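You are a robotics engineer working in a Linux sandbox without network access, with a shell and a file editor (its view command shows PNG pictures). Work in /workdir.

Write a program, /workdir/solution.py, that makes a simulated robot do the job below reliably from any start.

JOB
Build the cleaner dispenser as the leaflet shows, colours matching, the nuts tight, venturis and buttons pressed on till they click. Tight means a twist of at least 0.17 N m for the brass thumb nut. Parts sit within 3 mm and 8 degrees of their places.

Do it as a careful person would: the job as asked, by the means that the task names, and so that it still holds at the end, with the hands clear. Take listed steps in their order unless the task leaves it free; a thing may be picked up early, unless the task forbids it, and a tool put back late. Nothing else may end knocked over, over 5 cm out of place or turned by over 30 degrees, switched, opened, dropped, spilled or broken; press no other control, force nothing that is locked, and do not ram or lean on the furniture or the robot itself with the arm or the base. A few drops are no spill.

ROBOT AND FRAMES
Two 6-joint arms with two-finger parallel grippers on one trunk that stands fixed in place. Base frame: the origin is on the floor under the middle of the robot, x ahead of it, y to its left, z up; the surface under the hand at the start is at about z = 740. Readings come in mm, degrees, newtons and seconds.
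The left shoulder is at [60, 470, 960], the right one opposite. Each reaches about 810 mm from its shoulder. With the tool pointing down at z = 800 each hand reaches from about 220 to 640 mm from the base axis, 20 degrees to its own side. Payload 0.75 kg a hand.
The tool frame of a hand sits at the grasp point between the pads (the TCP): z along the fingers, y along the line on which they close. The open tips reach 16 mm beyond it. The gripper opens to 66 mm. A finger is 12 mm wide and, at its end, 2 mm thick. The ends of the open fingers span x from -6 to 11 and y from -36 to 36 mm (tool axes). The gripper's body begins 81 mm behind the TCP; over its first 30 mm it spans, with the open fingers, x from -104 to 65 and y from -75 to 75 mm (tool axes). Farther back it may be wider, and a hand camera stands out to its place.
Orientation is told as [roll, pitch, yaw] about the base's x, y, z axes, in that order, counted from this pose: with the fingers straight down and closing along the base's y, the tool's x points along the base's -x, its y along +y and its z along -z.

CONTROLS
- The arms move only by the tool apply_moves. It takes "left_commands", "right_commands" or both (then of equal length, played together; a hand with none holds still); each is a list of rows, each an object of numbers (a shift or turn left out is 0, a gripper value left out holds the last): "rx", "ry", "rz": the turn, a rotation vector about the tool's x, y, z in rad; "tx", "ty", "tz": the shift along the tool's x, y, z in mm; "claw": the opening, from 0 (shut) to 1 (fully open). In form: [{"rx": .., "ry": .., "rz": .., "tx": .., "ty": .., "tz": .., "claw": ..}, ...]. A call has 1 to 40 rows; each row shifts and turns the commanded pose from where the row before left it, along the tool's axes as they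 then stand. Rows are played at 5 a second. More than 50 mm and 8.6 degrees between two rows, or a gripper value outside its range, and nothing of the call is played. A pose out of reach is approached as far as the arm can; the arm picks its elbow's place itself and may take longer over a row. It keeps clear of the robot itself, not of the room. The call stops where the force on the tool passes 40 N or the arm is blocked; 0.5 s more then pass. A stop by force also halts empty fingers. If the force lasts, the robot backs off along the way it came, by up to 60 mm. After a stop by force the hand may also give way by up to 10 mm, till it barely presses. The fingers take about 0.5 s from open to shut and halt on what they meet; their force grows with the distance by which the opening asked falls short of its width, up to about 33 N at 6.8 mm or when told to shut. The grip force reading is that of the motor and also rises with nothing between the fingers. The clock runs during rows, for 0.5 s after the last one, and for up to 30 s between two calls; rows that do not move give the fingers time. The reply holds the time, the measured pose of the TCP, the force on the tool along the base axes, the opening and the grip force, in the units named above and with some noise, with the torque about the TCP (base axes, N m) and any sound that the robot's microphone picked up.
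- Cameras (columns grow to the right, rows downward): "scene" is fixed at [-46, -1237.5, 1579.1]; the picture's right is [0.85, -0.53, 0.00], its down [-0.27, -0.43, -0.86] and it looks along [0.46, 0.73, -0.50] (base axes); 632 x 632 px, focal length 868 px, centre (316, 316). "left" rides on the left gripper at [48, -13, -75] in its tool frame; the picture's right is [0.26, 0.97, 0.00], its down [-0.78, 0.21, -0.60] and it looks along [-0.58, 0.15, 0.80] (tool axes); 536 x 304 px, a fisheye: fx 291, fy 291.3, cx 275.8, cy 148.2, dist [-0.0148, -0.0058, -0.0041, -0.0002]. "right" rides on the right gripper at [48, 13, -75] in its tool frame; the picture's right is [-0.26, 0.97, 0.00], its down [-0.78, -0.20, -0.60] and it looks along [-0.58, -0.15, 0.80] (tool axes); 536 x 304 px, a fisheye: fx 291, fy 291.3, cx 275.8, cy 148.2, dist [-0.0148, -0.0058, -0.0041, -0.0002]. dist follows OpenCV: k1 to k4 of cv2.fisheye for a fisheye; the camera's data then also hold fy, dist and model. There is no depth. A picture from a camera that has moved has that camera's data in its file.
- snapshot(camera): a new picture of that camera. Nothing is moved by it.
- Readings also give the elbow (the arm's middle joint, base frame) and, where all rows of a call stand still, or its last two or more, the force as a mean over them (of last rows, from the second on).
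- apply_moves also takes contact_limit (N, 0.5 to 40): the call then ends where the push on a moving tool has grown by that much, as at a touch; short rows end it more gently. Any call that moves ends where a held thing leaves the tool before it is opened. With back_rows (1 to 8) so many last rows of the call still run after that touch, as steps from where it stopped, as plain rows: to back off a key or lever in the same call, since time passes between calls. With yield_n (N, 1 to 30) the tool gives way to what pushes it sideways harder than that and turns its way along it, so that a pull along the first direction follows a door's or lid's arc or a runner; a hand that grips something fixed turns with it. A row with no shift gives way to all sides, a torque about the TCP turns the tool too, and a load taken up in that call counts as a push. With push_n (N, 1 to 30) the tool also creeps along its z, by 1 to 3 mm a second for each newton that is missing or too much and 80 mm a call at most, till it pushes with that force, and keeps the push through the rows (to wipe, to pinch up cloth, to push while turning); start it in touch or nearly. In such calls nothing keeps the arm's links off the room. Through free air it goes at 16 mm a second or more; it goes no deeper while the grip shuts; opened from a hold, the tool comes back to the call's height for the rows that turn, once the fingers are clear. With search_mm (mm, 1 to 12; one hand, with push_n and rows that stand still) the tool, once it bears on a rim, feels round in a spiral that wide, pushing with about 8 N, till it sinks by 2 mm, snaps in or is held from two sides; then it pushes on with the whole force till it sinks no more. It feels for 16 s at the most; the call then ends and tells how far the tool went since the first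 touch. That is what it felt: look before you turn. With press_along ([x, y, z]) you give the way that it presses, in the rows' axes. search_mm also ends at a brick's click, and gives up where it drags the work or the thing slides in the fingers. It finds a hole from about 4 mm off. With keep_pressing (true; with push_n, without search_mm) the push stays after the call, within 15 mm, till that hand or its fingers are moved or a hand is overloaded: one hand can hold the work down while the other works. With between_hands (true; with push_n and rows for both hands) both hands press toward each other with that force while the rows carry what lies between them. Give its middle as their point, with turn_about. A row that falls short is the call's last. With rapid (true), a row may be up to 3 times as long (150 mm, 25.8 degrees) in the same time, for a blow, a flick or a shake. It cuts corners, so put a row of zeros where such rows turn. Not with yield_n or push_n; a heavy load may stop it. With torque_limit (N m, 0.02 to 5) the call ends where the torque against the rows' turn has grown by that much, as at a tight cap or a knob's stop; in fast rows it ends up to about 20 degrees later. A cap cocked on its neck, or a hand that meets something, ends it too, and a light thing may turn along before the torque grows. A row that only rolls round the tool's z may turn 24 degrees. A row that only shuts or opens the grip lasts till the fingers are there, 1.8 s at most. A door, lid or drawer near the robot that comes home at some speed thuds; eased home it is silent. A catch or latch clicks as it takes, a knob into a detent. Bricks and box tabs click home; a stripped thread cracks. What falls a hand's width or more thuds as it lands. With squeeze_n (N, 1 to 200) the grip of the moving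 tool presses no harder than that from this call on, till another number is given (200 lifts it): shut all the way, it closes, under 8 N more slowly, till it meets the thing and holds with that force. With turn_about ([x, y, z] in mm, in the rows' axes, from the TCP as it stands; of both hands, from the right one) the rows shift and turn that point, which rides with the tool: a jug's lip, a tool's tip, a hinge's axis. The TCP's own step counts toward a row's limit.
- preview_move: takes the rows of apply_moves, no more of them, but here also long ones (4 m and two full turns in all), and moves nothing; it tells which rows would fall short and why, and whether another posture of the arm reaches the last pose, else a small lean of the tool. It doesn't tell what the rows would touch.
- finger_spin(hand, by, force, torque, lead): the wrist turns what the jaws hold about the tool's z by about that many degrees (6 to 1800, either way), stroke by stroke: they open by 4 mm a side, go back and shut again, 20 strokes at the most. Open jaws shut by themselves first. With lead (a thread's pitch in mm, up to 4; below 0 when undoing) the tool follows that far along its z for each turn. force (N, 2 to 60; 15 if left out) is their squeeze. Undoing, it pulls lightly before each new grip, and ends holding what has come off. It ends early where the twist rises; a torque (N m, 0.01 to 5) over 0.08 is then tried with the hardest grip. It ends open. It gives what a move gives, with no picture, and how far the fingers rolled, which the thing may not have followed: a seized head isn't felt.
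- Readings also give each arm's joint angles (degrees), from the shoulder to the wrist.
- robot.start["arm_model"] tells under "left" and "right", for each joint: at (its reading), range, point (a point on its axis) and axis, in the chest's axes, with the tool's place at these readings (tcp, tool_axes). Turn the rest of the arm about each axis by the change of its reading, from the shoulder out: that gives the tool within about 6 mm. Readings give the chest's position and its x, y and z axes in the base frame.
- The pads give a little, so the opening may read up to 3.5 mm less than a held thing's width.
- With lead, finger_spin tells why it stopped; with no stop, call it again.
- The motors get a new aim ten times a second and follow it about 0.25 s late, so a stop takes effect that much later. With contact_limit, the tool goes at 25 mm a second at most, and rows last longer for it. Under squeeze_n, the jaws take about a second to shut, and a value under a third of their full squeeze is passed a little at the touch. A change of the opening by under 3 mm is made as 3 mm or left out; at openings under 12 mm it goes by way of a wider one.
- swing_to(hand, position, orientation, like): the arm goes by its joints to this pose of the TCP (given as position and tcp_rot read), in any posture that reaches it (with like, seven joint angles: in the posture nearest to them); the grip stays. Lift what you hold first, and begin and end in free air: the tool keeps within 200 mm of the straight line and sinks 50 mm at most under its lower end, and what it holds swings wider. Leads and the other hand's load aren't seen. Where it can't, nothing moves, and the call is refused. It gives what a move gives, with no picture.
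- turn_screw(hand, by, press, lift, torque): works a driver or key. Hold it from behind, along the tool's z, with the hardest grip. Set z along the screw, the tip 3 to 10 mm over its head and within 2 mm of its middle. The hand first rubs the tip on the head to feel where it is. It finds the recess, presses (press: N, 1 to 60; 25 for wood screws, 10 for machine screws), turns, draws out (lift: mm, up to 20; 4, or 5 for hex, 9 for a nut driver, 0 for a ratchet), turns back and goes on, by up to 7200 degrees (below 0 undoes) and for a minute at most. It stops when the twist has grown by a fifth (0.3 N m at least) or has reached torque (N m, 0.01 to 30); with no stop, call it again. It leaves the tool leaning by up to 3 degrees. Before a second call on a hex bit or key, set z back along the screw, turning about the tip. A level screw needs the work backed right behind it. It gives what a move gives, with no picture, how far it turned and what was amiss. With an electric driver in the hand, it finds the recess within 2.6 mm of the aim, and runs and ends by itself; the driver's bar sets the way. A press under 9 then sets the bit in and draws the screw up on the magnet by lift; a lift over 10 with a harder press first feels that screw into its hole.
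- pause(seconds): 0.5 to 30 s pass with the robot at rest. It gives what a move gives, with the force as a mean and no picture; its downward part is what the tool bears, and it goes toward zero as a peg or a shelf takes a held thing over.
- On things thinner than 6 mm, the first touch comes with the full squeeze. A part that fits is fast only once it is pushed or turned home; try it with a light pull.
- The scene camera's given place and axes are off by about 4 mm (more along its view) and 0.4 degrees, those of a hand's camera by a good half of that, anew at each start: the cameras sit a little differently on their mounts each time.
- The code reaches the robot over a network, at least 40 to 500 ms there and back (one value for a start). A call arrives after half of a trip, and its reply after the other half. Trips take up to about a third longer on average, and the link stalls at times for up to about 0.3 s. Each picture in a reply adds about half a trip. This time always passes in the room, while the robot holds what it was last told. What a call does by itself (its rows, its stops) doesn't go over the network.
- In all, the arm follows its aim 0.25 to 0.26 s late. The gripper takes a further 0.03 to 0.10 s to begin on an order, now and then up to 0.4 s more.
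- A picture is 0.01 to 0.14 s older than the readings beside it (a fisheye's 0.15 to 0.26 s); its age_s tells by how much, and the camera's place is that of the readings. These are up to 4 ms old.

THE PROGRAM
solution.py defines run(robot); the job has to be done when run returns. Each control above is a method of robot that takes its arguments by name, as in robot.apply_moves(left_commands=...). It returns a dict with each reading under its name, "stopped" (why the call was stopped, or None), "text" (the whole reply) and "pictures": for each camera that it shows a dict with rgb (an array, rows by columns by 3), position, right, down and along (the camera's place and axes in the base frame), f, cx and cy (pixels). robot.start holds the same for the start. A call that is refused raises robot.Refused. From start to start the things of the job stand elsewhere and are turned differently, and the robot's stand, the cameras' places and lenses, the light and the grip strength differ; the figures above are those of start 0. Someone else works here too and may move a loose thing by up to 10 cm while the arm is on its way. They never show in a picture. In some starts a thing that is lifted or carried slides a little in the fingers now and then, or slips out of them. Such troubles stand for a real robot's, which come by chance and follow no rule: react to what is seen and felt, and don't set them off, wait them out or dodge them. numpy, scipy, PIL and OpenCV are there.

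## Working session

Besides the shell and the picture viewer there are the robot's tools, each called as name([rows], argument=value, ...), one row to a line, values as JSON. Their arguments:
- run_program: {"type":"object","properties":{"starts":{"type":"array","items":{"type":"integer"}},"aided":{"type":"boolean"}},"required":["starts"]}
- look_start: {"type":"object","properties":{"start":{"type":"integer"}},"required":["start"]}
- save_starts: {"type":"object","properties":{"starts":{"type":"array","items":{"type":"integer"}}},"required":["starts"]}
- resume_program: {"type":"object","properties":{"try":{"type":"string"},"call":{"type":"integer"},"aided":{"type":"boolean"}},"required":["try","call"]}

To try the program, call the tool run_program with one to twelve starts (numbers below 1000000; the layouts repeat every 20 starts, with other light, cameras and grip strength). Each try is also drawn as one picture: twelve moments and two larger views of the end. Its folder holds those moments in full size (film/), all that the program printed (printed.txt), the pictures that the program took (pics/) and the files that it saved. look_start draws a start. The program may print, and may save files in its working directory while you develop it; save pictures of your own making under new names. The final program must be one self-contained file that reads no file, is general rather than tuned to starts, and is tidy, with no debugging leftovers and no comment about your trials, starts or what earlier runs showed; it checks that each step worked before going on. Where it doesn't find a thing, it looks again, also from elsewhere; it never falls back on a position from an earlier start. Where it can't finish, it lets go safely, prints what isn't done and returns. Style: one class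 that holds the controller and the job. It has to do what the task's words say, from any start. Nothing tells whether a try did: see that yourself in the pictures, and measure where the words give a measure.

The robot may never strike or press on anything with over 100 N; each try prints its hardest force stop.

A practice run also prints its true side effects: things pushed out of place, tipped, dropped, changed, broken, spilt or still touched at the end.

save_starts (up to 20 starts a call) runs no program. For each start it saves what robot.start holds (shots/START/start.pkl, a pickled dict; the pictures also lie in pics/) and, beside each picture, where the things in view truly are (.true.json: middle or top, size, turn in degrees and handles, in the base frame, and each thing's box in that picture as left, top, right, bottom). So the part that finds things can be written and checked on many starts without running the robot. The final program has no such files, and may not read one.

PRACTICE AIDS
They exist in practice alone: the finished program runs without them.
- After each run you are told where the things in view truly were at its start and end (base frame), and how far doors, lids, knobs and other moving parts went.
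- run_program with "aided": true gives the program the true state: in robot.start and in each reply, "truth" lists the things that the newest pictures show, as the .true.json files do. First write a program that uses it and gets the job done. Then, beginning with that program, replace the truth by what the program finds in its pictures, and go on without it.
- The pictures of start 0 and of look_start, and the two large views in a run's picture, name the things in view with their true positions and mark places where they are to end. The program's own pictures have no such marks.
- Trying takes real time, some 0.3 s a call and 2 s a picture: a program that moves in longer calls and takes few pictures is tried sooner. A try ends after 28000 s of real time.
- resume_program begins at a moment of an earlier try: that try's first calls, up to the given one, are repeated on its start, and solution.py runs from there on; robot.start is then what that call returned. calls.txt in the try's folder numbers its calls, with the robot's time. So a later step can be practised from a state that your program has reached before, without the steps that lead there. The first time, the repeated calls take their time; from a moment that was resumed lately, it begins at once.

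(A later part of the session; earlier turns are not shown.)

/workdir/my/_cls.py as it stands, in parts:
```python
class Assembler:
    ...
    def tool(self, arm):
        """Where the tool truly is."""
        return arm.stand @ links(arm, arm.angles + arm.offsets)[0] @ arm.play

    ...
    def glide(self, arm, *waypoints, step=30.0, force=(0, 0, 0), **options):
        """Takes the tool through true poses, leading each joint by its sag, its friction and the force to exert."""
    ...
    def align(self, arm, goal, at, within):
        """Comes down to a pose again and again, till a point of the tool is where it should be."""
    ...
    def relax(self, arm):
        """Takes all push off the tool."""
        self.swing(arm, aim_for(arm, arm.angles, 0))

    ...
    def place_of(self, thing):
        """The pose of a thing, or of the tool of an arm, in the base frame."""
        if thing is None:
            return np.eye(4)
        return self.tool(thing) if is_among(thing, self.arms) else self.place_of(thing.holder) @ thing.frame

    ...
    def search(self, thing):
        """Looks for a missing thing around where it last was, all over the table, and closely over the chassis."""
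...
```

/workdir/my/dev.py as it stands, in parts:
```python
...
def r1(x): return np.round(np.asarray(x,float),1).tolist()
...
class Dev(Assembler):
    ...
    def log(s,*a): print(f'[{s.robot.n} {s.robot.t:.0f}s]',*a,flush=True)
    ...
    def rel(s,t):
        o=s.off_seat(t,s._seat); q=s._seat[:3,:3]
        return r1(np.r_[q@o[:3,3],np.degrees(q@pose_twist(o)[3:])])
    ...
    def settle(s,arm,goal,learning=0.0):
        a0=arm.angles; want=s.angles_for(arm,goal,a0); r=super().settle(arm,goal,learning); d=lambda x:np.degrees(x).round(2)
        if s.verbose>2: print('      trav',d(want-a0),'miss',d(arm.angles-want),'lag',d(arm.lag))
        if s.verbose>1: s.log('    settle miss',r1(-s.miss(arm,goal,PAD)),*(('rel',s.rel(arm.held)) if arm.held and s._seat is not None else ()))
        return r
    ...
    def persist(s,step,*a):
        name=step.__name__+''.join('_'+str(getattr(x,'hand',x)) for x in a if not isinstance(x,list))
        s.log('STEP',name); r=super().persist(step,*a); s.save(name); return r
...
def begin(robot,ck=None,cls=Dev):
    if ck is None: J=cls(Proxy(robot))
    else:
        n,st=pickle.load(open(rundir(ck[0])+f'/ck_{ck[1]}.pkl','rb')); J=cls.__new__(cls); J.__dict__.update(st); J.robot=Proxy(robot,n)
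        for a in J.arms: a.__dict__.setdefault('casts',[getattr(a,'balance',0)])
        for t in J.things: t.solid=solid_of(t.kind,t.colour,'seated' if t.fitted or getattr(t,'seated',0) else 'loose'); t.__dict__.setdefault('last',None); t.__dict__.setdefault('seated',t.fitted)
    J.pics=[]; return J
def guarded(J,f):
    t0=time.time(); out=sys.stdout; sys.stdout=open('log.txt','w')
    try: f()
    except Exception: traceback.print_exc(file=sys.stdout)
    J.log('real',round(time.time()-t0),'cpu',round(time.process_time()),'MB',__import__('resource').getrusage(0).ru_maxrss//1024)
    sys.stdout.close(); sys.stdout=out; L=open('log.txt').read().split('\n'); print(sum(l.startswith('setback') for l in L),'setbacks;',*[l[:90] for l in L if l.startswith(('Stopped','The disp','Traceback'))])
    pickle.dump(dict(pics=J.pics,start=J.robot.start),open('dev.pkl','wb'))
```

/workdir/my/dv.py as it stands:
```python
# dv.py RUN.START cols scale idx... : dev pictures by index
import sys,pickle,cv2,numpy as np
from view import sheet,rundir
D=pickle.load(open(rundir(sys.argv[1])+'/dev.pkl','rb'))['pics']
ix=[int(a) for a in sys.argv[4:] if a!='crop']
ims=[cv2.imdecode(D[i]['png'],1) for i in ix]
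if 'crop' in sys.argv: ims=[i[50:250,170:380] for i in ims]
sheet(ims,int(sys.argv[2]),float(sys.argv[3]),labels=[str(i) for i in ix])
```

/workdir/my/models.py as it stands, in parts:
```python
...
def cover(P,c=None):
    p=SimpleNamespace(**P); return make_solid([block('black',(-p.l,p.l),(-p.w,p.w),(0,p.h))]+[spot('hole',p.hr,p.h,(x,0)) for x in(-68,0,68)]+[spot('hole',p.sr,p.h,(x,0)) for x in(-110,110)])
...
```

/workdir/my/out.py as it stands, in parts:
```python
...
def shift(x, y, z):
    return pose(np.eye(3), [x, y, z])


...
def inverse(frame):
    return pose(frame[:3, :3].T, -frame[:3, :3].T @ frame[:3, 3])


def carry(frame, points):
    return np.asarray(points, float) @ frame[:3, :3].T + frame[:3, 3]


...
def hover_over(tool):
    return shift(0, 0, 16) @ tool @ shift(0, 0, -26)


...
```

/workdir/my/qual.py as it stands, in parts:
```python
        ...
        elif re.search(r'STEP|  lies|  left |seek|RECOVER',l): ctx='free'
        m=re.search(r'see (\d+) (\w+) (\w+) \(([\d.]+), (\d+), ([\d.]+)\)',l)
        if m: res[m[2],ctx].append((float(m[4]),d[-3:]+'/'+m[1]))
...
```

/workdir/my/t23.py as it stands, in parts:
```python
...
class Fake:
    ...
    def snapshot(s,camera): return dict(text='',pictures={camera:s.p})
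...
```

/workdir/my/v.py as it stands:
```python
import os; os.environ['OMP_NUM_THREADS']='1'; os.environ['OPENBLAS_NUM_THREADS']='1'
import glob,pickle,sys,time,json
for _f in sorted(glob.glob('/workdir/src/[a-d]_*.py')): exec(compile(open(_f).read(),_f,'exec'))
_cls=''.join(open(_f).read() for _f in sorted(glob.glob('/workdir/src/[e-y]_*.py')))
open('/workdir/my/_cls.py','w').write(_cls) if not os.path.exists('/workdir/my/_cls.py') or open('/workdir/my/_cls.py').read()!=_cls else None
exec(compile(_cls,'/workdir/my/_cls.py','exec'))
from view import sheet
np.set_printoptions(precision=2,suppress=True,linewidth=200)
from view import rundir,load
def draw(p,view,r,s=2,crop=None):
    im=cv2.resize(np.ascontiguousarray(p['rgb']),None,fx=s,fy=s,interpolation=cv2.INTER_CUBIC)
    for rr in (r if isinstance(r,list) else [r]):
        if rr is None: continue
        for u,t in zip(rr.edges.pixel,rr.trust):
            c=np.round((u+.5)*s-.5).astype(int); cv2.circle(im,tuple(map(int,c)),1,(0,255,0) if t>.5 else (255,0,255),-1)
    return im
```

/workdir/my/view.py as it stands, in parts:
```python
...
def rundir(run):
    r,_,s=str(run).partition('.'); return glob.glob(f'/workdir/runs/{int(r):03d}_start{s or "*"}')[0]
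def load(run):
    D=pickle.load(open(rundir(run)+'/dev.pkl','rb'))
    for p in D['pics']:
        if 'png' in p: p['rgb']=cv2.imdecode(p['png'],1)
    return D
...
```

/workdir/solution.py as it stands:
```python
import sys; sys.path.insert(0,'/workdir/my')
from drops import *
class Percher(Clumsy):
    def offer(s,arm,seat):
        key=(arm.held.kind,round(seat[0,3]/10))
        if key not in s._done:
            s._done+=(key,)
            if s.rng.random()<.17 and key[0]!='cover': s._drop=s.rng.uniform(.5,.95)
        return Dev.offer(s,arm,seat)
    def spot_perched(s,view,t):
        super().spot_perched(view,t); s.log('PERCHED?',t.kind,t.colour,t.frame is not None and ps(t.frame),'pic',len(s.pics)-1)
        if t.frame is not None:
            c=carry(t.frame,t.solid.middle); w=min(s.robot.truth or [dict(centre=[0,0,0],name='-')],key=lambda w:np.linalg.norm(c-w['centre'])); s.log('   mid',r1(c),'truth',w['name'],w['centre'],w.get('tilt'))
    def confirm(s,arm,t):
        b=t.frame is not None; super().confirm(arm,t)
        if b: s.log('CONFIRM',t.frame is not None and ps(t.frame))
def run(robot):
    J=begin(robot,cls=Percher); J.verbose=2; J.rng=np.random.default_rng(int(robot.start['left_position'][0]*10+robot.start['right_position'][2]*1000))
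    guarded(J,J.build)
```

```bash
cd /workdir; sed -n 300,345p runs/066_start408/log.txt | cut -c1-220; grep -n "" runs/066_start408/calls.txt | sed -n 515,560p | cut -c1-200
```

```text
[473 737s]   held 23.8 pt [3.0, 0.0, 12.4]
[473 737s] set_down [560.0, -345.0, 740.0, -90.0, 0.0]
[476 742s]     settle miss [-0.2, 0.4, -0.6]
[477 742s]   see 69 nut brass (0.6, 32, 0.3) d(tool) [0.2, 0.1, -0.2]
[480 745s]     settle miss [-0.2, -0.7, -0.2]
[482 747s]     settle miss [0.1, -1.3, 1.1]
[485 751s]   see 70 nut brass (0.79, 38, 0.3) d(tool) [0.4, -0.1, -0.3]
[485 751s]   lies [559.8, -346.5, 740.0, -0.1, 0.0]
[485 751s] rake cover [656.8, -360.6, 740.0, 88.2, 0.0] [-29.6, 0.9, -0.0]
[488 757s]     settle miss [1.7, -0.5, 2.7]
[489 757s]   see 71 cover black (0.83, 129, 0.2) d(tool) [-0.2, -0.4, 0.2]
[492 761s]     settle miss [0.4, 0.2, 1.3]
[494 768s]   lose cover black [627.3, -360.0, 740.0, 88.2, 0.0] pic 71
[494 768s] seek cover black [627.3, -360.0, 740.0]
[496 771s]   see 72 chassis steel None d(tool) [0.0, 0.0, 0.0]
[496 771s]   see 72 cover black (0.83, 209, 2.2) d(tool) [4.3, 0.7, -1.2]
[496 771s] pick right cover black [627.6, -359.1, 740.0, 88.1, 0.0] tilt 0 w 52 cost 6.0
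[499 780s]     settle miss [-2.0, 2.0, -0.9]
[500 780s]   see 73 cover black (0.82, 195, 0.8) d(tool) [0.1, 0.3, -0.5]
[503 784s]     settle miss [0.2, -0.1, 0.7]
[504 785s]   held 51.6 pt [3.5, 0.0, 12.7]
[507 794s]     settle miss [0.2, 0.4, -2.4] rel [-0.3, 0.2, 45.3, 0.7, 1.0, 0.2]
[508 794s]   see 74 cover black (0.78, 218, 3.3) d(tool) [-0.3, -0.0, 5.6]
[508 794s]   see 74 chassis steel (0.63, 140, 0.4) d(tool) [-0.3, 0.1, -0.1]
[511 798s]     settle miss [0.1, -0.6, -0.1] rel [0.6, 0.1, 41.6, 0.6, 0.9, -0.3]
[513 800s]     settle miss [0.4, -0.3, 0.2] rel [0.3, 0.4, 32.9, 0.0, -0.0, -0.1]
[515 802s]     settle miss [0.4, 0.3, 0.3] rel [-0.4, 0.4, 24.2, 0.0, 0.1, -0.1]
[517 804s]     settle miss [0.4, 0.1, 0.2] rel [-0.2, 0.4, 15.4, 0.0, 0.1, -0.1]
[519 806s]     settle miss [0.1, -0.1, 0.0] rel [0.1, 0.1, 6.4, 0.0, -0.0, -0.0]
[521 808s]     settle miss [0.5, 0.2, 2.6] rel [-0.2, 0.5, 1.1, 0.1, 0.1, -0.0]
[521 808s]   leaving [-0.2, 0.5, 1.1, 0.1, 0.1, -0.0]
[526 814s]   see 75 chassis steel (0.46, 203, 7.5) d(tool) [-0.0, -1.0, 0.2]
[526 814s]   see 75 cover black None d(tool) [0.0, 0.0, 0.0]
[528 818s]   see 76 chassis steel None d(tool) [0.0, 0.0, 0.0]
[528 818s]   see 76 cover black None d(tool) [0.0, 0.0, 0.0]
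[530 824s]   see 77 chassis steel None d(tool) [0.0, 0.0, 0.0]
[530 824s]   see 77 cover black None d(tool) [0.0, 0.0, 0.0]
[530 824s]   see 77 cover black None d(tool) [0.0, 0.0, 0.0]
[530 824s]   lose cover black [337.6, -10.7, 771.3, 87.7, 0.0] pic 77
[530 824s]   left cover black False
setback: the cover does not sit in its place
[530 824s] RECOVER [('left', 66.1, None), ('right', 65.2, None)] pic 78
[532 828s] seek cover black [337.6, -10.7, 771.3]
[534 832s]   see 78 chassis steel (0.53, 462, 4.6) d(tool) [-0.6, -0.8, 0.1]
[536 836s]   see 79 chassis steel (0.42, 265, 5.4) d(tool) [0.3, -1.3, -0.0]
[538 840s]   see 80 chassis steel (0.59, 357, 1.6) d(tool) [-0.6, -0.4, -0.4]
515:515 802.0 s pause
516:516 802.9 s swing_to
517:517 804.0 s pause
518:518 804.9 s swing_to
519:519 806.0 s pause
520:520 806.9 s swing_to
521:521 808.0 s pause
522:522 808.9 s swing_to
523:523 810.1 s pause
524:524 811.7 s apply_moves
525:525 814.2 s apply_moves
526:526 814.3 s snapshot
527:527 818.1 s apply_moves
528:528 818.2 s snapshot
529:529 823.7 s apply_moves
530:530 823.8 s snapshot
531:531 826.1 s pause
532:532 828.0 s apply_moves
533:533 831.8 s apply_moves
534:534 832.0 s snapshot
535:535 835.6 s apply_moves
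536:536 835.7 s snapshot
537:537 839.5 s apply_moves
538:538 839.7 s snapshot
539:539 843.6 s apply_moves
540:540 843.7 s snapshot
541:541 846.9 s apply_moves
542:542 847.0 s snapshot
543:543 849.9 s apply_moves
544:544 850.0 s snapshot
545:545 853.0 s apply_moves
546:546 853.2 s snapshot
547:547 856.8 s apply_moves
548:548 857.0 s snapshot
549:549 859.8 s apply_moves
550:550 860.0 s snapshot
551:551 862.9 s apply_moves
552:552 863.1 s snapshot
553:553 866.1 s apply_moves
554:554 866.3 s snapshot
555:555 870.9 s apply_moves
556:556 871.1 s snapshot
557:557 874.3 s apply_moves
558:558 874.5 s snapshot
559:559 878.8 s apply_moves
560:560 878.9 s snapshot
```

```bash
cd /workdir/my; python3 dv.py 66.408 3 1 73 74 75 76 77 78
```

```text
(no output)
```

View /workdir/my/a.png

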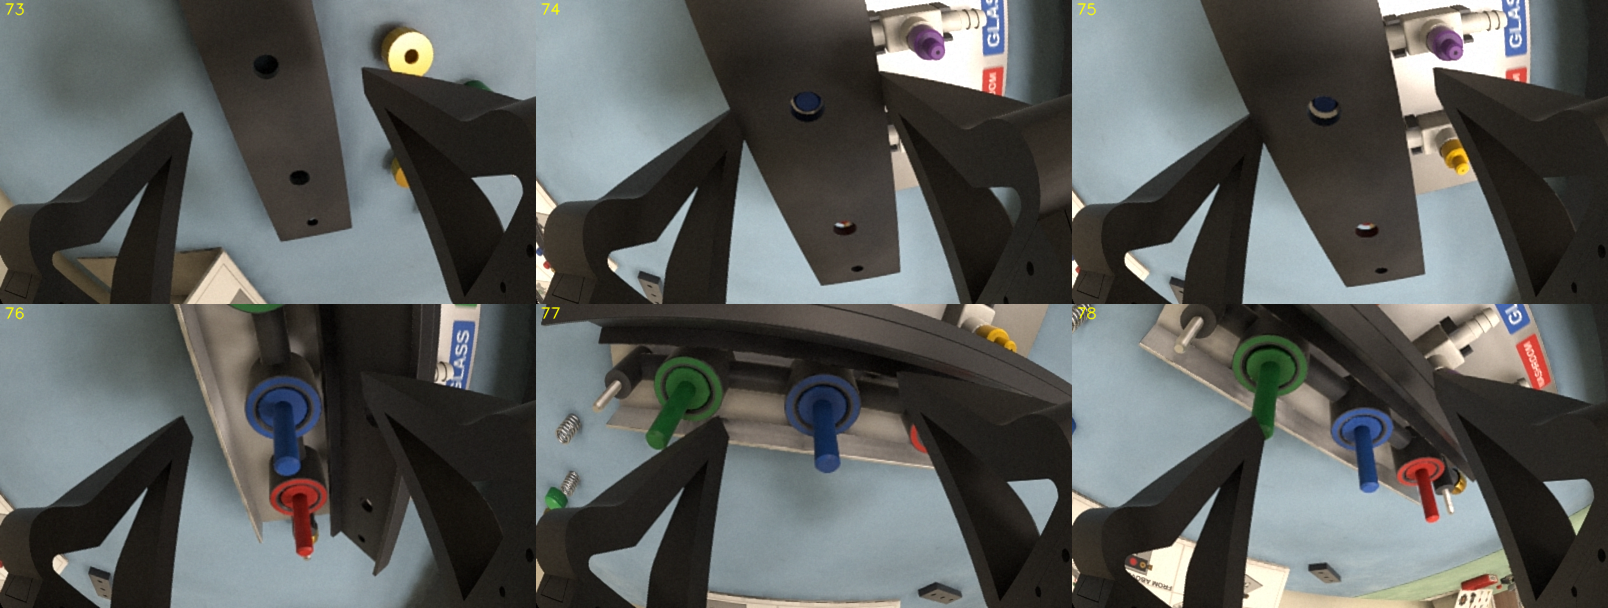

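```bash
cd /workdir; cat src/e_core.py; sed -n 60,178p src/d_arm.py
```

```text
class Assembler:
    """Drives both arms, keeps track of the parts and builds the dispenser."""

    def __init__(self, robot):
        self.robot = robot
        self.arms = [make_arm(robot.start, hand, 24 * k) for k, hand in enumerate(("left", "right"))]
        self.left, self.right = self.arms
        self.things = make_things(2 * len(ARM_DOUBT))
        self.chassis, self.rack, self.cover = self.things[:3]
        self.doubt = np.diag(np.r_[ARM_DOUBT, ARM_DOUBT, np.zeros(6 * len(self.things))] ** 2)
        self.heard = ""
        self.upset = False
        self.take_readings(robot.start)

    # ------------------------------------------------------------ moving

    def call(self, control, **arguments):
        try:
            reply = getattr(self.robot, control)(**arguments)
        except self.robot.Refused as refusal:
            raise RuntimeError(f"{control} was refused: {refusal}") from refusal
        self.heard += reply["text"]
        self.take_readings(reply)
        return reply

    def take_readings(self, reply):
        for arm in self.arms:
            if arm.hand + "_position" in reply:
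                near = np.radians(reply[arm.hand + "_joint angles"])[JOINTS]
                self.note_angles(arm, solve_angles(arm, read_pose(reply, arm.hand), near))
                arm.opening, arm.torque = reply[arm.hand + "_gripper_width"], reply[arm.hand + "_torque"]

    def note_angles(self, arm, angles):
        """What was learnt about the arm's play holds less, the farther the arm has gone since."""
        kept = np.exp(-max(0.0, np.linalg.norm((angles - arm.angles) * [1, 0.6, 0.4, 0.5, 0.5, 0.4]) - 0.002) / 0.5)
        play = np.arange(len(self.doubt))[arm.slot:][PLAY]
        self.doubt[play] *= kept
        self.doubt[:, play] *= kept
        self.doubt[play, play] += (1 - kept ** 2) * ARM_DOUBT[PLAY] ** 2
        arm.play, arm.angles = twist_pose(kept * pose_twist(arm.play)), angles

    def tool(self, arm):
        """Where the tool truly is."""
        return arm.stand @ links(arm, arm.angles + arm.offsets)[0] @ arm.play

    def angles_for(self, arm, tool, near):
        goal = drawn_in(arm, inverse(arm.stand) @ tool @ inverse(arm.play))
        return solve_angles(arm, goal, near + arm.offsets) - arm.offsets

    def swing(self, arm, aim, wait=True):
        """Gives the joints an aim outright, which is more exact than rows are."""
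        frame = links(arm, aim)[0]
        angles = Rotation.from_matrix(frame[:3, :3] @ FINGERS_DOWN).as_euler("xyz", degrees=True)
        try:
            stopped = self.call("swing_to", hand=arm.hand, position=frame[:3, 3].tolist(), orientation=angles.tolist(),
                                like=np.insert(np.degrees(aim), 2, 0).tolist())["stopped"]
        except RuntimeError:
            return self.play_aims(arm, [aim], rest=3)
        if wait:
            self.call("pause", seconds=0.5)
        arm.aim = arm.angles if stopped else aim
        return stopped

    def play_aims(self, arm, aims, rest=1, opening=None, **options):
        """Plays joint aims as rows. Tells why the call stopped, or None."""
        rows = rows_for(arm, aims, rest)
        if opening is not None:
            rows[0]["claw"] = float(np.clip(opening / FULL_OPENING, 0, 1))
        for first in range(0, len(rows), 40):
            reply = self.call("apply_moves", **{arm.hand + "_commands": rows[first:first + 40]}, **options)
            if reply["stopped"] or "out of reach" in reply["text"]:
                arm.aim = arm.angles
                return reply["stopped"] or "out of reach"
        arm.aim = aims[-1] if aims else arm.aim
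        return None

    def play_together(self, parts):
        """Plays joint aims for several arms at once."""
        rows = {arm.hand + "_commands": rows_for(arm, aims, 8) for arm, aims in parts}
        count = min(map(len, rows.values()))
        reply = self.call("apply_moves", **{name: own[:count] for name, own in rows.items()})
        stopped = reply["stopped"] or "out of reach" in reply["text"]
        for arm, aims in parts:
            arm.aim = arm.angles if stopped else aims[-1]
        return stopped

    def glide(self, arm, *waypoints, step=30.0, force=(0, 0, 0), **options):
        """Takes the tool through true poses, leading each joint by its sag, its friction and the force to exert."""
        corners, angles, aims = (self.tool(arm),) + waypoints, arm.angles, []
        paths = [between(start, end, step, 7.0) for start, end in zip(corners, corners[1:])]
        paths[-1][-1:] = between(([corners[-2]] + paths[-1])[-2], corners[-1], step / 3, 2.5)
        for path in paths:
            steps = [angles]
            for tool in path:
                steps.append(self.angles_for(arm, tool, steps[-1]))
            for k, angles in enumerate(steps):
                sense = sense_of(steps[min(k + 2, len(path))] - steps[max(0, min(k - 1, len(path) - 3))])
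                aims.append(aim_for(arm, angles, sense, force) if k else aim_for(arm, angles, 0.7 * sense))
        return self.play_aims(arm, aims, **options)

    def settle(self, arm, goal, learning=0.0):
        """Goes a short way to a true pose; in free air, the lag of the joints is learnt from what is missed."""
        before, angles = arm.angles, self.angles_for(arm, goal, arm.angles)
        stopped = self.swing(arm, aim_for(arm, angles, sense_of(angles - before)))
        if not stopped and np.abs(angles - arm.angles).max() < np.radians(4.5):
            slid = np.sign(arm.angles - before) * (np.abs(arm.angles - before) > LEAST_STEP)
            lead = arm.aim - aim_for(arm, arm.angles, slid)
            unexplained = learning * (lead - np.clip(lead, -arm.friction, arm.friction) * (slid == 0))
            arm.lag = arm.lag + 0.9 * unexplained
            arm.friction = np.clip(arm.friction + 0.1 * unexplained * slid, 0.6 * FRICTION, 1.6 * FRICTION)
        return stopped

    def miss(self, arm, goal, at):
        return carry(goal, at) - carry(self.tool(arm), at)

    def lead_in(self, arm, goal, at):
        """The pose from which every joint slides to the goal."""
        angles = self.angles_for(arm, raised(arm, goal, 10, at), upright_angles(arm, goal))
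        return arm.stand @ links(arm, angles + RUN_UP + arm.offsets)[0] @ arm.play

    def align(self, arm, goal, at, within):
        """Comes down to a pose again and again, till a point of the tool is where it should be."""
        for attempt in range(6):
            start = self.lead_in(arm, goal, at)
            if np.linalg.norm(self.miss(arm, start, at)) > 16:
                insist(self.glide(arm, start))
            else:
                angles = self.angles_for(arm, start, arm.angles)
                insist(self.swing(arm, aim_for(arm, angles, sense_of(angles - arm.angles)), wait=False))
            insist(self.settle(arm, goal, learning=0.5))
            miss = np.linalg.norm(self.miss(arm, goal, at) * [1, 1, 0.5])
            if miss <= within * (1 + 0.15 * attempt):
                return
        require(miss < within + 3, "the hand's place is blocked or out of reach")

    def relax(self, arm):
        """Takes all push off the tool."""
        self.swing(arm, aim_for(arm, arm.angles, 0))

    def set_fingers(self, arm, opening, **options):
        return self.play_aims(arm, [], rest=4, opening=opening, **options)

        frame, axes, points = links(arm, angles)
        miss = np.r_[tool[:3, 3] - frame[:3, 3], 300 * turn_vector(tool[:3, :3] @ frame[:3, :3].T)]
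        if np.linalg.norm(miss) < 0.003:
            break
        slopes = np.vstack([np.cross(axes, frame[:3, 3] - points).T, 300 * axes.T])
        step = np.linalg.solve(slopes.T @ slopes + 4 * np.eye(6), slopes.T @ miss)
        angles = angles + step * min(1, 0.3 / np.abs(step).max())
    return angles


def joint_sag(arm, angles, force=(0, 0, 0)):
    """How far each joint's aim must lead it to bear the arm and to exert a force at the fingers."""
    tool, axes, points = links(arm, angles)
    loads = [(2, 7.85 * UP, (points[1] + 2 * points[2]) / 3), (3, 7.26 * UP, (points[2] + points[4]) / 2),
             (6, 9.32 * UP, points[5] + tool[:3, :3] @ [-8, 0, -25]), (6, force, carry(tool, [3, 0, 12]))]
    torque = sum((np.arange(6) < count) * (axes * np.cross(at - points, load)).sum(1) for count, load, at in loads)
    return torque / 1000 / STIFFNESS


def wrist_of(tool):
    return tool[:3, 3] - WRIST * tool[:3, 2]


def stretch(arm, tool):
    return float(np.linalg.norm(wrist_of(tool) - arm.shoulder))


def within_reach(arm, tool):
    """Whether the shoulder's and the wrist's joints allow a pose, and the hand is clear of the robot's stand."""
    outward, length = wrist_of(tool) - arm.shoulder, stretch(arm, tool)
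    if length > REACH - 4 - arm.margin:
        return False
    slope, bend = angle_between(outward, UP), np.degrees(np.arccos(length / ARM_LENGTH))
    lean = np.degrees(np.arctan2(tool[:2, 2] @ unit(outward[:2]), -tool[2, 2]))
    corners = carry(tool, HAND_CORNERS)
    return (slope - bend < LOWEST_ELBOW + np.degrees(arm.offsets[1]) - arm.margin / 5
            and slope + bend + lean < 168 - arm.margin
            and not ((corners[:, 0] < STAND_FRONT + arm.margin) & (corners[:, 2] < STAND_TOP)).any())


def bearing(arm, point):
    return heading(np.asarray(point)[:2] - arm.shoulder[:2])


def leaning(azimuth, tilt):
    """The tool's axes with the fingers down, leaning by tilt toward azimuth and closing across it."""
    return about_z(azimuth) @ turn([0, -np.radians(tilt), 0]) @ FINGERS_DOWN


def drawn_in(arm, tool):
    """The pose shifted toward the shoulder, if it is out of reach."""
    outward = wrist_of(tool) - arm.shoulder
    return shift(*-unit(outward) * max(0.0, np.linalg.norm(outward) - REACH - 3)) @ tool


def between(start, end, step, degrees):
    """Poses from start to end, the wrist going straight."""
    rotation = turn_vector(end[:3, :3] @ start[:3, :3].T)
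    length = max(np.linalg.norm(end[:3, 3] - start[:3, 3]) / step, np.degrees(np.linalg.norm(rotation)) / degrees)
    path = []
    for share in np.linspace(0, 1, int(length) + 2)[1:]:
        axes = turn(rotation * share) @ start[:3, :3]
        path.append(pose(axes, (1 - share) * wrist_of(start) + share * wrist_of(end) + WRIST * axes[:, 2]))
    return path


def rows_between(start, end):
    step = pose_twist(inverse(start) @ end)
    count = int(max(np.linalg.norm(step[:3]) / 49, np.degrees(np.linalg.norm(step[3:])) / 8.4)) + 1
    twists = [np.r_[turn(-step[3:] * k / count) @ step[:3], step[3:]] / count for k in range(count)]
    return [dict(zip(("tx", "ty", "tz", "rx", "ry", "rz"), twist.tolist())) for twist in twists]


def rows_for(arm, aims, rest):
    """The rows that take an arm through joint aims, and some more that stand still."""
    frames = [links(arm, aim)[0] for aim in [arm.aim] + aims]
    rows = [row for start, end in zip(frames, frames[1:]) for row in rows_between(start, end)]
    return rows + [{"tx": 0.0} for _ in range(rest)]


def sense_of(travel):
    """Which way each joint slides; 0 where it should stay."""
    return np.sign(travel) * np.clip(np.abs(travel) / LEAST_STEP - 1, 0, 1)


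def aim_for(arm, angles, sense, force=(0, 0, 0)):
    return angles + joint_sag(arm, angles, force) + arm.lag + arm.friction * sense


def pressing_aim(arm, angles, force):
    """The aim with which the fingers press down with a force, over and above the joints' friction."""
    load = joint_sag(arm, angles, -1.1 * force * UP) - joint_sag(arm, angles)
    return aim_for(arm, angles, np.clip(load / arm.friction, -1, 1)) + load


def raised(arm, tool, height, at):
    """A pose higher up, leaning out about a point of the tool, so that no joint sticks on the way down."""
    point = carry(tool, at)
    lean = turn(about_z(bearing(arm, point)) @ [0, -np.radians(0.13 * height), 0])
    return pose(lean, point + height * UP - lean @ point) @ tool


def viewpoint(arm, point, distance, tilt=0.0, swerve=0.0, spin=0.0, sight=26.0):
    """A tool pose within reach from which the camera sees a point between the open fingers."""
    line = np.array([-np.sin(np.radians(sight)), 0, np.cos(np.radians(sight))])
    for farther, lean in product((0, 40, 80, 120), np.arange(tilt, 50, 2.5)):
        axes = leaning(bearing(arm, point) + swerve, lean) @ about_z(spin)
        tool = pose(axes, point - axes @ ((distance + farther) * line + arm.mount[:3, 3] * [1, 0, 1]))
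        if within_reach(arm, tool):
            break
    return drawn_in(arm, tool)


def upright_angles(arm, tool):
    """A first guess of the joints for a pose, elbow up and wrist unwound."""
    azimuth = bearing(arm, wrist_of(tool))
    return np.radians([-arm.side * azimuth, 20, 65, 0, 80, arm.side * wrap(heading(tool[:3, 1]) - 90 - azimuth)])
```

```bash
cd /workdir/my; cat > t82.py <<'EOF'
from dev import *
import re,collections
R=collections.defaultdict(list)
for f in sorted(glob.glob('/workdir/runs/0[56]*/log.txt')):
    L=open(f).read().split('\n')
    try: D=pickle.load(open(f.replace('log.txt','dev.pkl'),'rb'))['pics']
    except Exception: continue
    for n,l in enumerate(L):
        if ' leaving ' not in l: continue
        nxt=[re.search(r'see (\d+) (\w+)',x) for x in L[n+1:n+4]]; nxt=[m for m in nxt if m]
        left=[x for x in L[n+1:n+14] if '  left ' in x]
        if not nxt or not left: continue
        kind=left[0].split()[3]; i=int(nxt[0][1]); p,q=D[i],D[i-1]
        T=p['C']@inverse(p['mount']); T0=q['C']@inverse(q['mount'])
        # sideways offset of the pad against the last look while holding
        d=inverse(T0)@T; R[kind].append((carry(d,PAD)-PAD)[1])
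        if kind=='cover': print(f.split('/')[-2],(carry(d,PAD)-PAD).round(1),left[0][-45:])
for k,v in R.items(): v=np.array(v); print(k,len(v),v.mean().round(1),v.std().round(1),np.sort(np.abs(v))[-5:].round(1))
EOF
python3 t82.py | tail -50
```

```text
055_start109 [-0.9 -2.2  2.4] cover black [-0.3, -0.8, 0.1, 0.0, 0.4, -0.1]
056_start100 [-1.7 -2.  -1.1] over black [-0.3, -0.6, 0.1, -0.0, 0.4, -0.1]
056_start106 [-4.  -0.3 -0.8]  cover black [0.1, -0.5, 0.1, 0.1, 0.2, -0.1]
056_start108 [-2.9  0.2  2.4] ft cover black [0.5, 1.0, 0.4, 0.2, 0.2, 0.0]
056_start109 [-3.2  0.7  1. ]  cover black [-0.4, 0.0, 0.3, 0.0, 0.3, -0.0]
056_start119 [-1.7 -0.   2.1] cover black [-0.0, 0.1, 0.5, 0.1, -0.0, -0.1]
059_start303 [-0.3 -1.3  3.5] t cover black [-0.1, 1.0, 0.4, 0.1, 0.1, 0.0]
061_start310 [-2.6  0.7  0.9] t cover black [-0.1, 0.3, 0.0, 0.1, 0.2, 0.1]
061_start311 [2.2 0.8 4.1] t cover black [0.1, 0.6, 0.3, 0.0, 0.0, -0.1]
061_start312 [-1.9 -1.2  0.1] over black [-0.4, -0.3, 0.0, -0.0, 0.2, -0.3]
061_start313 [-3.8  2.5  2. ]  cover black [-0.2, 0.4, 0.3, 0.1, 0.1, -0.1]
061_start314 [-2.2 -1.4  0.7]  cover black [0.1, -0.5, 0.9, 0.4, -0.5, 0.0]
061_start315 [-2.1 -0.8  2. ] t cover black [-0.2, 1.1, 0.3, 0.0, 0.3, 0.0]
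061_start316 [-0.1  0.1  1.9]  cover black [-0.3, 0.4, 0.4, 0.1, 0.0, -0.1]
061_start317 [-3.3 -0.7 -0.3] cover black [-0.1, -0.6, 0.8, 0.2, -0.2, 0.1]
061_start318 [-1.9  4.2  1.1]  cover black [-0.3, 0.5, 0.3, -0.1, 0.4, 0.3]
061_start319 [-3.   3.   2.9] cover black [0.1, -0.6, 0.2, 0.1, -0.1, -0.1]
063_start401 [-0.4 -3.   1.3]  cover black [-0.2, 0.2, 0.3, 0.1, 0.3, -0.3]
063_start409 [-2.9 -0.2 -3.8] over black [-0.1, -0.5, 0.1, -0.0, 0.1, -0.3]
065_start404 [-1.6  1.   2.9] t cover black [-0.4, 0.3, 0.4, 0.0, 0.2, 0.0]
065_start406 [-3.2  0.1  1.5] t cover black [-0.3, 0.6, 0.5, 0.1, 0.3, 0.0]
065_start409 [-0.6  0.2  2.1] cover black [-0.2, -0.7, 0.1, -0.0, 0.3, 0.0]
066_start401 [0.7 1.9 1.5]  cover black [0.1, 1.0, 0.3, 0.2, -0.1, -0.0]
066_start405 [-0.9  0.8  1.7] cover black [-0.4, 0.1, 0.3, -0.0, 0.2, -0.1]
066_start408 [-0.1  5.9 -3. ] [530 824s]   left cover black False
venturi 105 -1.8 1.6 [ 4.   4.1  4.1  4.6 12.2]
tip 88 0.5 1.8 [3.8 3.8 5.7 5.8 6.2]
piston 75 0.0 0.9 [1.6 1.6 1.7 2.6 2.8]
cover 25 0.4 2.0 [2.5 3.  3.  4.2 5.9]
nut 44 0.1 1.1 [1.7 2.  2.1 2.5 2.7]
spring 67 0.0 1.3 [2.2 2.2 2.3 2.7 3.3]
button 63 0.0 1.1 [2.  2.2 2.4 2.5 2.6]
```

```bash
cd /workdir; grep -n "CK install_piston_green" runs/066_start408/log.txt; sed -n 1,27p src/d_arm.py; cat > my/lift.py <<'EOF'
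import sys; sys.path.insert(0,'/workdir/my')
from dev import *
class L(Dev):
    def lift_off(s,arm):
        if not s._seat is not None or s.cover.holder is not s.chassis: return super().lift_off(arm)
        T=s.tool(arm); dev=lambda:r1(carry(inverse(T)@s.tool(arm),PAD)-PAD); v=s.verbose; s.verbose=1
        s.log('OPENED rel. cover',r1(carry(inverse(s.place_of(s.cover))@T,PAD)),'fric',np.degrees(arm.friction).round(2),'lag',np.degrees(arm.lag).round(2))
        def back():
            s.align(arm,T,PAD,1.0); s.relax(arm); s.log('  back',dev())
        for way in ('learn','plain','old','learn','old'):
            lag,fr=arm.lag,arm.friction
            if way=='old':
                s.glide(arm,shift(0,0,12)@T,step=15,rest=2); out=[dev()]; s.glide(arm,hover_over(T),step=15,rest=2); out.append(dev())
            else:
                out=[]
                for h in (5,10,16): s.settle(arm,shift(0,0,h)@T,learning=.85*(way=='learn')); out.append(dev())
                s.glide(arm,hover_over(T),step=15,rest=2); out.append(dev())
            s.log(way,out,np.degrees(arm.lag-lag).round(2)); arm.lag,arm.friction=lag,fr; back()
        s.verbose=v; super().lift_off(arm); s.log('as is',dev())
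def run(robot):
    J=begin(robot,('66.408','install_piston_green_68.0'),cls=L); J.verbose=2
    guarded(J,lambda:J.persist(J.install,'cover','black',0.0))
EOF
cp my/lift.py solution.py; python3 - <<'EOF'
import sys; sys.path.insert(0,'/workdir/my')
from dev import *
print(pickle.load(open(rundir('66.408')+'/ck_install_piston_green_68.0.pkl','rb'))[0])
EOF
```

```text
278:[442 689s] CK install_piston_green_68.0 pic 64
# ---------------------------------------------------------------- arms

# The six readings that belong to a joint; its stiffness (N m per rad), its friction and the least step that it makes.
JOINTS = [0, 1, 3, 4, 5, 6]
STIFFNESS = np.array([43.0, 265.0, 227.0, 10.0, 37.0, 10.4])
FRICTION = np.radians([0.24, 0.8, 0.5, 0.12, 0.15, 0.38])
LEAST_STEP = np.radians([0.04, 0.05, 0.08, 0.1, 0.1, 0.15])
RUN_UP = np.radians([0.4, 0, 0, 0.45, 0, 0.6])
WRIST = 200.0
REACH, ARM_LENGTH, LOWEST_ELBOW = 597.0, 606.0, 79.0
STAND_FRONT, STAND_TOP = 182.0, 900.0
HAND_BOXES = np.array([[(-35, -75, -220), (35, 75, -81)], [(-104, -28, -130), (0, 28, -81)],
                       [(33, -30, -100), (66, 30, -67)]], float)
HAND_CORNERS = np.array([corner for box in HAND_BOXES for corner in product(*box.T)])
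HAND_SKIN = np.vstack([skin_of(box.mean(0), np.ptp(box, axis=0) / 2, np.zeros(3, bool), 20) for box in HAND_BOXES])
FULL_OPENING = 66.0
# Distance, tilt, swerve and spin of the hand.
CALIBRATION_VIEWS = [(300, 5, 0, 0), (240, 10, 35, 0), (220, 25, -15, 35), (200, 15, 25, -45), (190, 30, 40, 0)]
# Points to look at, so that the pictures cover the table.
STRAIGHT_AHEAD = (530, 0, TABLE)
TABLE_SIDES = {"left": [(420, 170), (580, 200), (640, 330), (470, 330)],
               "right": [(400, -270), (560, -270), (640, -420), (480, -440)]}
# An arm's unknowns: the joints' offsets, the shoulder's and the camera's pose, and what changes with the posture.
OFFSETS, STAND, MOUNT, PLAY = (slice(k, k + 6) for k in (0, 6, 12, 18))
ARM_DOUBT = np.r_[np.radians([1.5, 1.5, 2, 2.5, 2.5, 2.5]), [1.0] * 3, [0.002] * 3,
                  [1.5, 1.5, 3.2], [0.004] * 3, [0.5] * 3, [0.002] * 3]

442
```

resume_program(try="066_start408", call=442, aided=true)

```text
start 408: the program ran to its end; ended at 876 s after 134 calls; force stops 0; side effects: none; picture: runs/067_start408/film.png
truly, at the start (base frame, mm): dispenser chassis middle [563.0, -21.0, 771.0], turned -105.0 degrees; red piston middle [495.0, 185.0, 770.0], turned 128.0 degrees; yellow metering tip middle [682.0, 243.0, 758.0], turned 55.0 degrees; return spring middle [403.0, -150.0, 751.0], turned 104.0 degrees; blue piston middle [456.0, 311.0, 770.0], turned 75.0 degrees; purple metering tip middle [728.0, 308.0, 758.0], turned 55.0 degrees; return spring middle [472.0, -247.0, 751.0], turned 65.0 degrees; green piston middle [592.0, 191.0, 770.0], turned 125.0 degrees; orange metering tip middle [705.0, 275.0, 758.0], turned 55.0 degrees; return spring middle [386.0, -346.0, 751.0], turned 121.0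 degrees; valve cover middle [659.0, -361.0, 747.0], turned -92.0 degrees; venturi middle [378.0, 159.0, 756.0], turned -92.0 degrees; red push button middle [513.0, -401.0, 749.0], turned 115.0 degrees; venturi middle [500.0, 233.0, 756.0], turned -90.0 degrees; blue push button middle [537.0, -219.0, 749.0], turned 61.0 degrees; venturi middle [554.0, 369.0, 756.0], turned -76.0 degrees
truly, at the end (base frame, mm): dispenser chassis middle [296.0, -1.0, 771.0], turned -92.0 degrees; red piston middle [344.0, 57.0, 790.0], turned 96.0 degrees; yellow metering tip middle [288.0, 59.0, 785.0], turned 23.0 degrees; return spring middle [398.0, -211.0, 751.0], turned 103.0 degrees; blue piston middle [341.0, -11.0, 790.0], turned 28.0 degrees; purple metering tip middle [285.0, -9.0, 785.0], turned -5.0 degrees; return spring middle [472.0, -247.0, 751.0], turned 65.0 degrees; green piston middle [338.0, -79.0, 790.0], turned 93.0 degrees; orange metering tip middle [282.0, -77.0, 785.0], turned -7.0 degrees; return spring middle [386.0, -346.0, 751.0], turned 121.0 degrees; valve cover middle [341.0, -10.0, 778.0], turned -92.0 degrees; venturi middle [278.0, -9.0, 764.0], turned -92.0 degrees; red push button middle [513.0, -401.0, 749.0], turned 115.0 degrees; venturi middle [276.0, -77.0, 764.0], turned -92.0 degrees; blue push button middle [537.0, -219.0, 749.0], turned 61.0 degrees; venturi middle [281.0, 59.0, 764.0], turned -92.0 degrees
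0 setbacks;
```

```bash
cd /workdir; d=$(ls -d runs/067*); grep -A16 -E "leaving" $d/log.txt | cut -c1-230 | head -40
```

```text
[521 808s]   leaving [-1.1, 0.6, 1.2, 0.2, 0.4, -0.1]
[524 812s] OPENED rel. cover [0.6, -0.6, 15.9] fric [0.25 0.81 0.46 0.14 0.15 0.38] lag [-0.05  0.56  0.42 -0.16  0.01 -0.04]
[531 820s] learn [[-0.2, 0.3, -5.3], [-1.4, -1.4, -11.6], [0.0, -0.0, -15.6], [0.8, 0.6, -40.3]] [ 0.    0.08  0.11 -0.07  0.07  0.  ]
[536 826s]   back [-0.4, -0.4, -1.1]
[543 834s] plain [[1.6, -0.0, -4.8], [-1.0, -0.6, -11.8], [-0.1, -0.7, -16.9], [-0.6, -0.2, -42.1]] [0. 0. 0. 0. 0. 0.]
[548 840s]   back [0.2, 0.2, -0.8]
[550 844s] old [[0.0, -0.5, -12.2], [-0.1, -0.6, -42.3]] [0. 0. 0. 0. 0. 0.]
[555 849s]   back [-1.2, -0.5, -1.2]
[562 857s] learn [[0.5, -1.1, -5.2], [-0.9, 1.0, -9.5], [0.2, -1.6, -16.8], [-0.0, -0.7, -41.7]] [ 0.   -0.06  0.11  0.17 -0.2   0.  ]
[567 863s]   back [-0.3, 0.3, -0.6]
[569 867s] old [[0.0, 0.2, -11.3], [-0.5, -0.1, -41.6]] [0. 0. 0. 0. 0. 0.]
[574 873s]   back [-1.2, -0.4, -0.4]
[575 875s] as is [-1.5, 0.5, -41.2]
[576 875s]   see 11 chassis steel (0.64, 247, 2.4) d(tool) [0.2, -0.0, -0.7]
[576 875s]   see 11 cover black (0.83, 146, 1.0) d(tool) [-0.2, -0.3, -0.4]
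[576 875s]   left cover black [-0.3, 0.3, 0.3, 0.1, 0.3, -0.0]
[576 875s] CK install_cover_black_0.0 pic 12
```

```bash
cd /workdir; cat > solution.py <<'EOF'
def run(robot):
    s=robot.start
    print({k:v for k,v in s.items() if k.startswith('right') }); print(s.get('text','')[:600])
    for cam in ('right','scene'):
        r=robot.snapshot(camera=cam)
    for t in r.get('truth') or []:
        if any(k in t['name'] for k in ('cover','chassis','piston')): print(t['name'],t['centre'],t.get('yaw'),t.get('tilt'))
EOF
```

```text
(no output)
```

resume_program(try="066_start408", call=523, aided=true)

```text
start 408: the program ran to its end; ended at 811 s after 2 calls; force stops 0; side effects: mix cover is still touched; picture: runs/068_start408/film.png
truly, at the start (base frame, mm): dispenser chassis middle [563.0, -21.0, 771.0], turned -105.0 degrees; red piston middle [495.0, 185.0, 770.0], turned 128.0 degrees; yellow metering tip middle [682.0, 243.0, 758.0], turned 55.0 degrees; return spring middle [403.0, -150.0, 751.0], turned 104.0 degrees; blue piston middle [456.0, 311.0, 770.0], turned 75.0 degrees; purple metering tip middle [728.0, 308.0, 758.0], turned 55.0 degrees; return spring middle [472.0, -247.0, 751.0], turned 65.0 degrees; green piston middle [592.0, 191.0, 770.0], turned 125.0 degrees; orange metering tip middle [705.0, 275.0, 758.0], turned 55.0 degrees; return spring middle [386.0, -346.0, 751.0], turned 121.0 degrees; valve cover middle [659.0, -361.0, 747.0], turned -92.0 degrees; venturi middle [378.0, 159.0, 756.0], turned -92.0 degrees; red push button middle [513.0, -401.0, 749.0], turned 115.0 degrees; venturi middle [500.0, 233.0, 756.0], turned -90.0 degrees; blue push button middle [537.0, -219.0, 749.0], turned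 61.0 degrees; venturi middle [554.0, 369.0, 756.0], turned -76.0 degrees
truly, at the end (base frame, mm): dispenser chassis middle [296.0, -1.0, 771.0], turned -92.0 degrees; red piston middle [344.0, 56.0, 790.0], turned 96.0 degrees; yellow metering tip middle [288.0, 59.0, 785.0], turned 23.0 degrees; return spring middle [398.0, -211.0, 751.0], turned 103.0 degrees; blue piston middle [341.0, -11.0, 790.0], turned 28.0 degrees; purple metering tip middle [285.0, -9.0, 785.0], turned -5.0 degrees; return spring middle [472.0, -247.0, 751.0], turned 65.0 degrees; green piston middle [338.0, -79.0, 790.0], turned 93.0 degrees; orange metering tip middle [282.0, -77.0, 785.0], turned -7.0 degrees; return spring middle [386.0, -346.0, 751.0], turned 121.0 degrees; valve cover middle [341.0, -12.0, 782.0], turned -93.0 degrees; venturi middle [278.0, -9.0, 764.0], turned -92.0 degrees; red push button middle [513.0, -401.0, 749.0], turned 115.0 degrees; venturi middle [276.0, -77.0, 764.0], turned -92.0 degrees; blue push button middle [537.0, -219.0, 749.0], turned 61.0 degrees; venturi middle [281.0, 59.0, 764.0], turned -92.0 degrees
{'right_position': [338.3, -5.6, 796.8], 'right_tcp_rot': [0.7, -1.6, 83.9], 'right_contact_force': [-2.1, -2.0, -3.8], 'right_mean force': [-2.06, -2.24, -2.83], 'right_torque': [0.14, -0.02, 0.03], 'right_gripper_width': 51.6, 'right_gripper_force': 32.8, 'right_joint angles': [58.6, 47.9, 0.0, 65.8, 1.4, 65.2, -25.9], 'right_elbow': [197.2, -245.8, 1116.9]}
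time: 810.1
left_position: [320.0, 428.7, 949.7]
left_tcp_rot: [-1.9, -0.9, -20.1]
left_contact_force: [-0.5, 0.5, 0.4]
left_mean force: [0.17, -0.21, -0.15]
left_torque: [0.0, -0.02, 0.02]
left_gripper_width: 66.1
left_gripper_force: 0.0
left_joint angles: [7.4, -14.1, 0.0, 126.8, 2.3, 66.8, -13.6]
left_elbow: [44.9, 472.2, 1264.9]
right_position: [338.3, -5.6, 796.8]
right_tcp_rot: [0.7, -1.6, 83.9]
right_contact_force: [-2.1, -2.0, -3.8]
right_mean force: [-2.06, -2.24, -2.83]
right_torque: [0.14, -0.02, 0.03]
right_gripper_width: 51.6
right_gripper_force: 32.8
right_joint angles: [58.6, 47
dispenser chassis [296.0, -1.0, 771.0] -92.0 0
red piston [344.0, 56.0, 790.0] 96.0 0
blue piston [341.0, -11.0, 790.0] 28.0 0
green piston [338.0, -79.0, 790.0] 93.0 0
valve cover [341.0, -12.0, 782.0] -93.0 0
```

resume_program(try="066_start408", call=524, aided=true)

```text
start 408: the program ran to its end; ended at 812 s after 2 calls; force stops 0; side effects: none; picture: runs/069_start408/film.png
truly, at the start (base frame, mm): dispenser chassis middle [563.0, -21.0, 771.0], turned -105.0 degrees; red piston middle [495.0, 185.0, 770.0], turned 128.0 degrees; yellow metering tip middle [682.0, 243.0, 758.0], turned 55.0 degrees; return spring middle [403.0, -150.0, 751.0], turned 104.0 degrees; blue piston middle [456.0, 311.0, 770.0], turned 75.0 degrees; purple metering tip middle [728.0, 308.0, 758.0], turned 55.0 degrees; return spring middle [472.0, -247.0, 751.0], turned 65.0 degrees; green piston middle [592.0, 191.0, 770.0], turned 125.0 degrees; orange metering tip middle [705.0, 275.0, 758.0], turned 55.0 degrees; return spring middle [386.0, -346.0, 751.0], turned 121.0 degrees; valve cover middle [659.0, -361.0, 747.0], turned -92.0 degrees;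 venturi middle [378.0, 159.0, 756.0], turned -92.0 degrees; red push button middle [513.0, -401.0, 749.0], turned 115.0 degrees; venturi middle [500.0, 233.0, 756.0], turned -90.0 degrees; blue push button middle [537.0, -219.0, 749.0], turned 61.0 degrees; venturi middle [554.0, 369.0, 756.0], turned -76.0 degrees
truly, at the end (base frame, mm): dispenser chassis middle [296.0, -1.0, 771.0], turned -92.0 degrees; red piston middle [344.0, 56.0, 790.0], turned 96.0 degrees; yellow metering tip middle [288.0, 59.0, 785.0], turned 23.0 degrees; return spring middle [398.0, -211.0, 751.0], turned 103.0 degrees; blue piston middle [341.0, -11.0, 790.0], turned 28.0 degrees; purple metering tip middle [285.0, -9.0, 785.0], turned -5.0 degrees; return spring middle [472.0, -247.0, 751.0], turned 65.0 degrees; green piston middle [338.0, -80.0, 790.0], turned 92.0 degrees; orange metering tip middle [282.0, -77.0, 785.0], turned -7.0 degrees; return spring middle [386.0, -346.0, 751.0], turned 121.0 degrees; valve cover middle [342.0, -12.0, 778.0], turned -92.0 degrees; venturi middle [279.0, -9.0, 764.0], turned -92.0 degrees; red push button middle [513.0, -401.0, 749.0], turned 115.0 degrees; venturi middle [276.0, -77.0, 764.0], turned -92.0 degrees; blue push button middle [537.0, -219.0, 749.0], turned 61.0 degrees; venturi middle [281.0, 59.0, 764.0], turned -92.0 degrees
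{'right_position': [337.2, -4.1, 797.0], 'right_tcp_rot': [0.7, -1.9, 84.0], 'right_contact_force': [1.8, 4.4, -2.7], 'right_mean force': [0.54, 2.07, -1.79], 'right_torque': [-0.09, 0.04, -0.02], 'right_gripper_width': 65.5, 'right_gripper_force': 0.1, 'right_joint angles': [58.7, 47.9, 0.0, 65.8, 1.6, 65.0, -25.9], 'right_elbow': [196.2, -245.8, 1116.9], "right joints allow a turn about the tool's z of": [200.0, -150.0]}
time: 811.7
left_position: [320.0, 428.7, 949.7]
left_tcp_rot: [-1.9, -0.9, -20.1]
left_contact_force: [-0.6, 0.5, 0.4]
left_mean force: [0.15, -0.17, -0.15]
left_torque: [0.0, -0.02, 0.02]
left_gripper_width: 66.1
left_gripper_force: 0.0
left_joint angles: [7.4, -14.1, 0.0, 126.8, 2.3, 66.8, -13.6]
left_elbow: [44.9, 472.2, 1264.9]
right_position: [337.2, -4.1, 797.0]
right_tcp_rot: [0.7, -1.9, 84.0]
right_contact_force: [1.8, 4.4, -2.7]
right_mean force: [0.54, 2.07, -1.79]
right_torque: [-0.09, 0.04, -0.02]
right_gripper_width: 65.5
right_gripper_force: 0.1
right_joint angles: [58.7, 47.9, 
dispenser chassis [296.0, -1.0, 771.0] -92.0 0
red piston [344.0, 56.0, 790.0] 96.0 0
blue piston [341.0, -11.0, 790.0] 28.0 0
green piston [338.0, -80.0, 790.0] 92.0 0
valve cover [342.0, -12.0, 778.0] -92.0 0
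```

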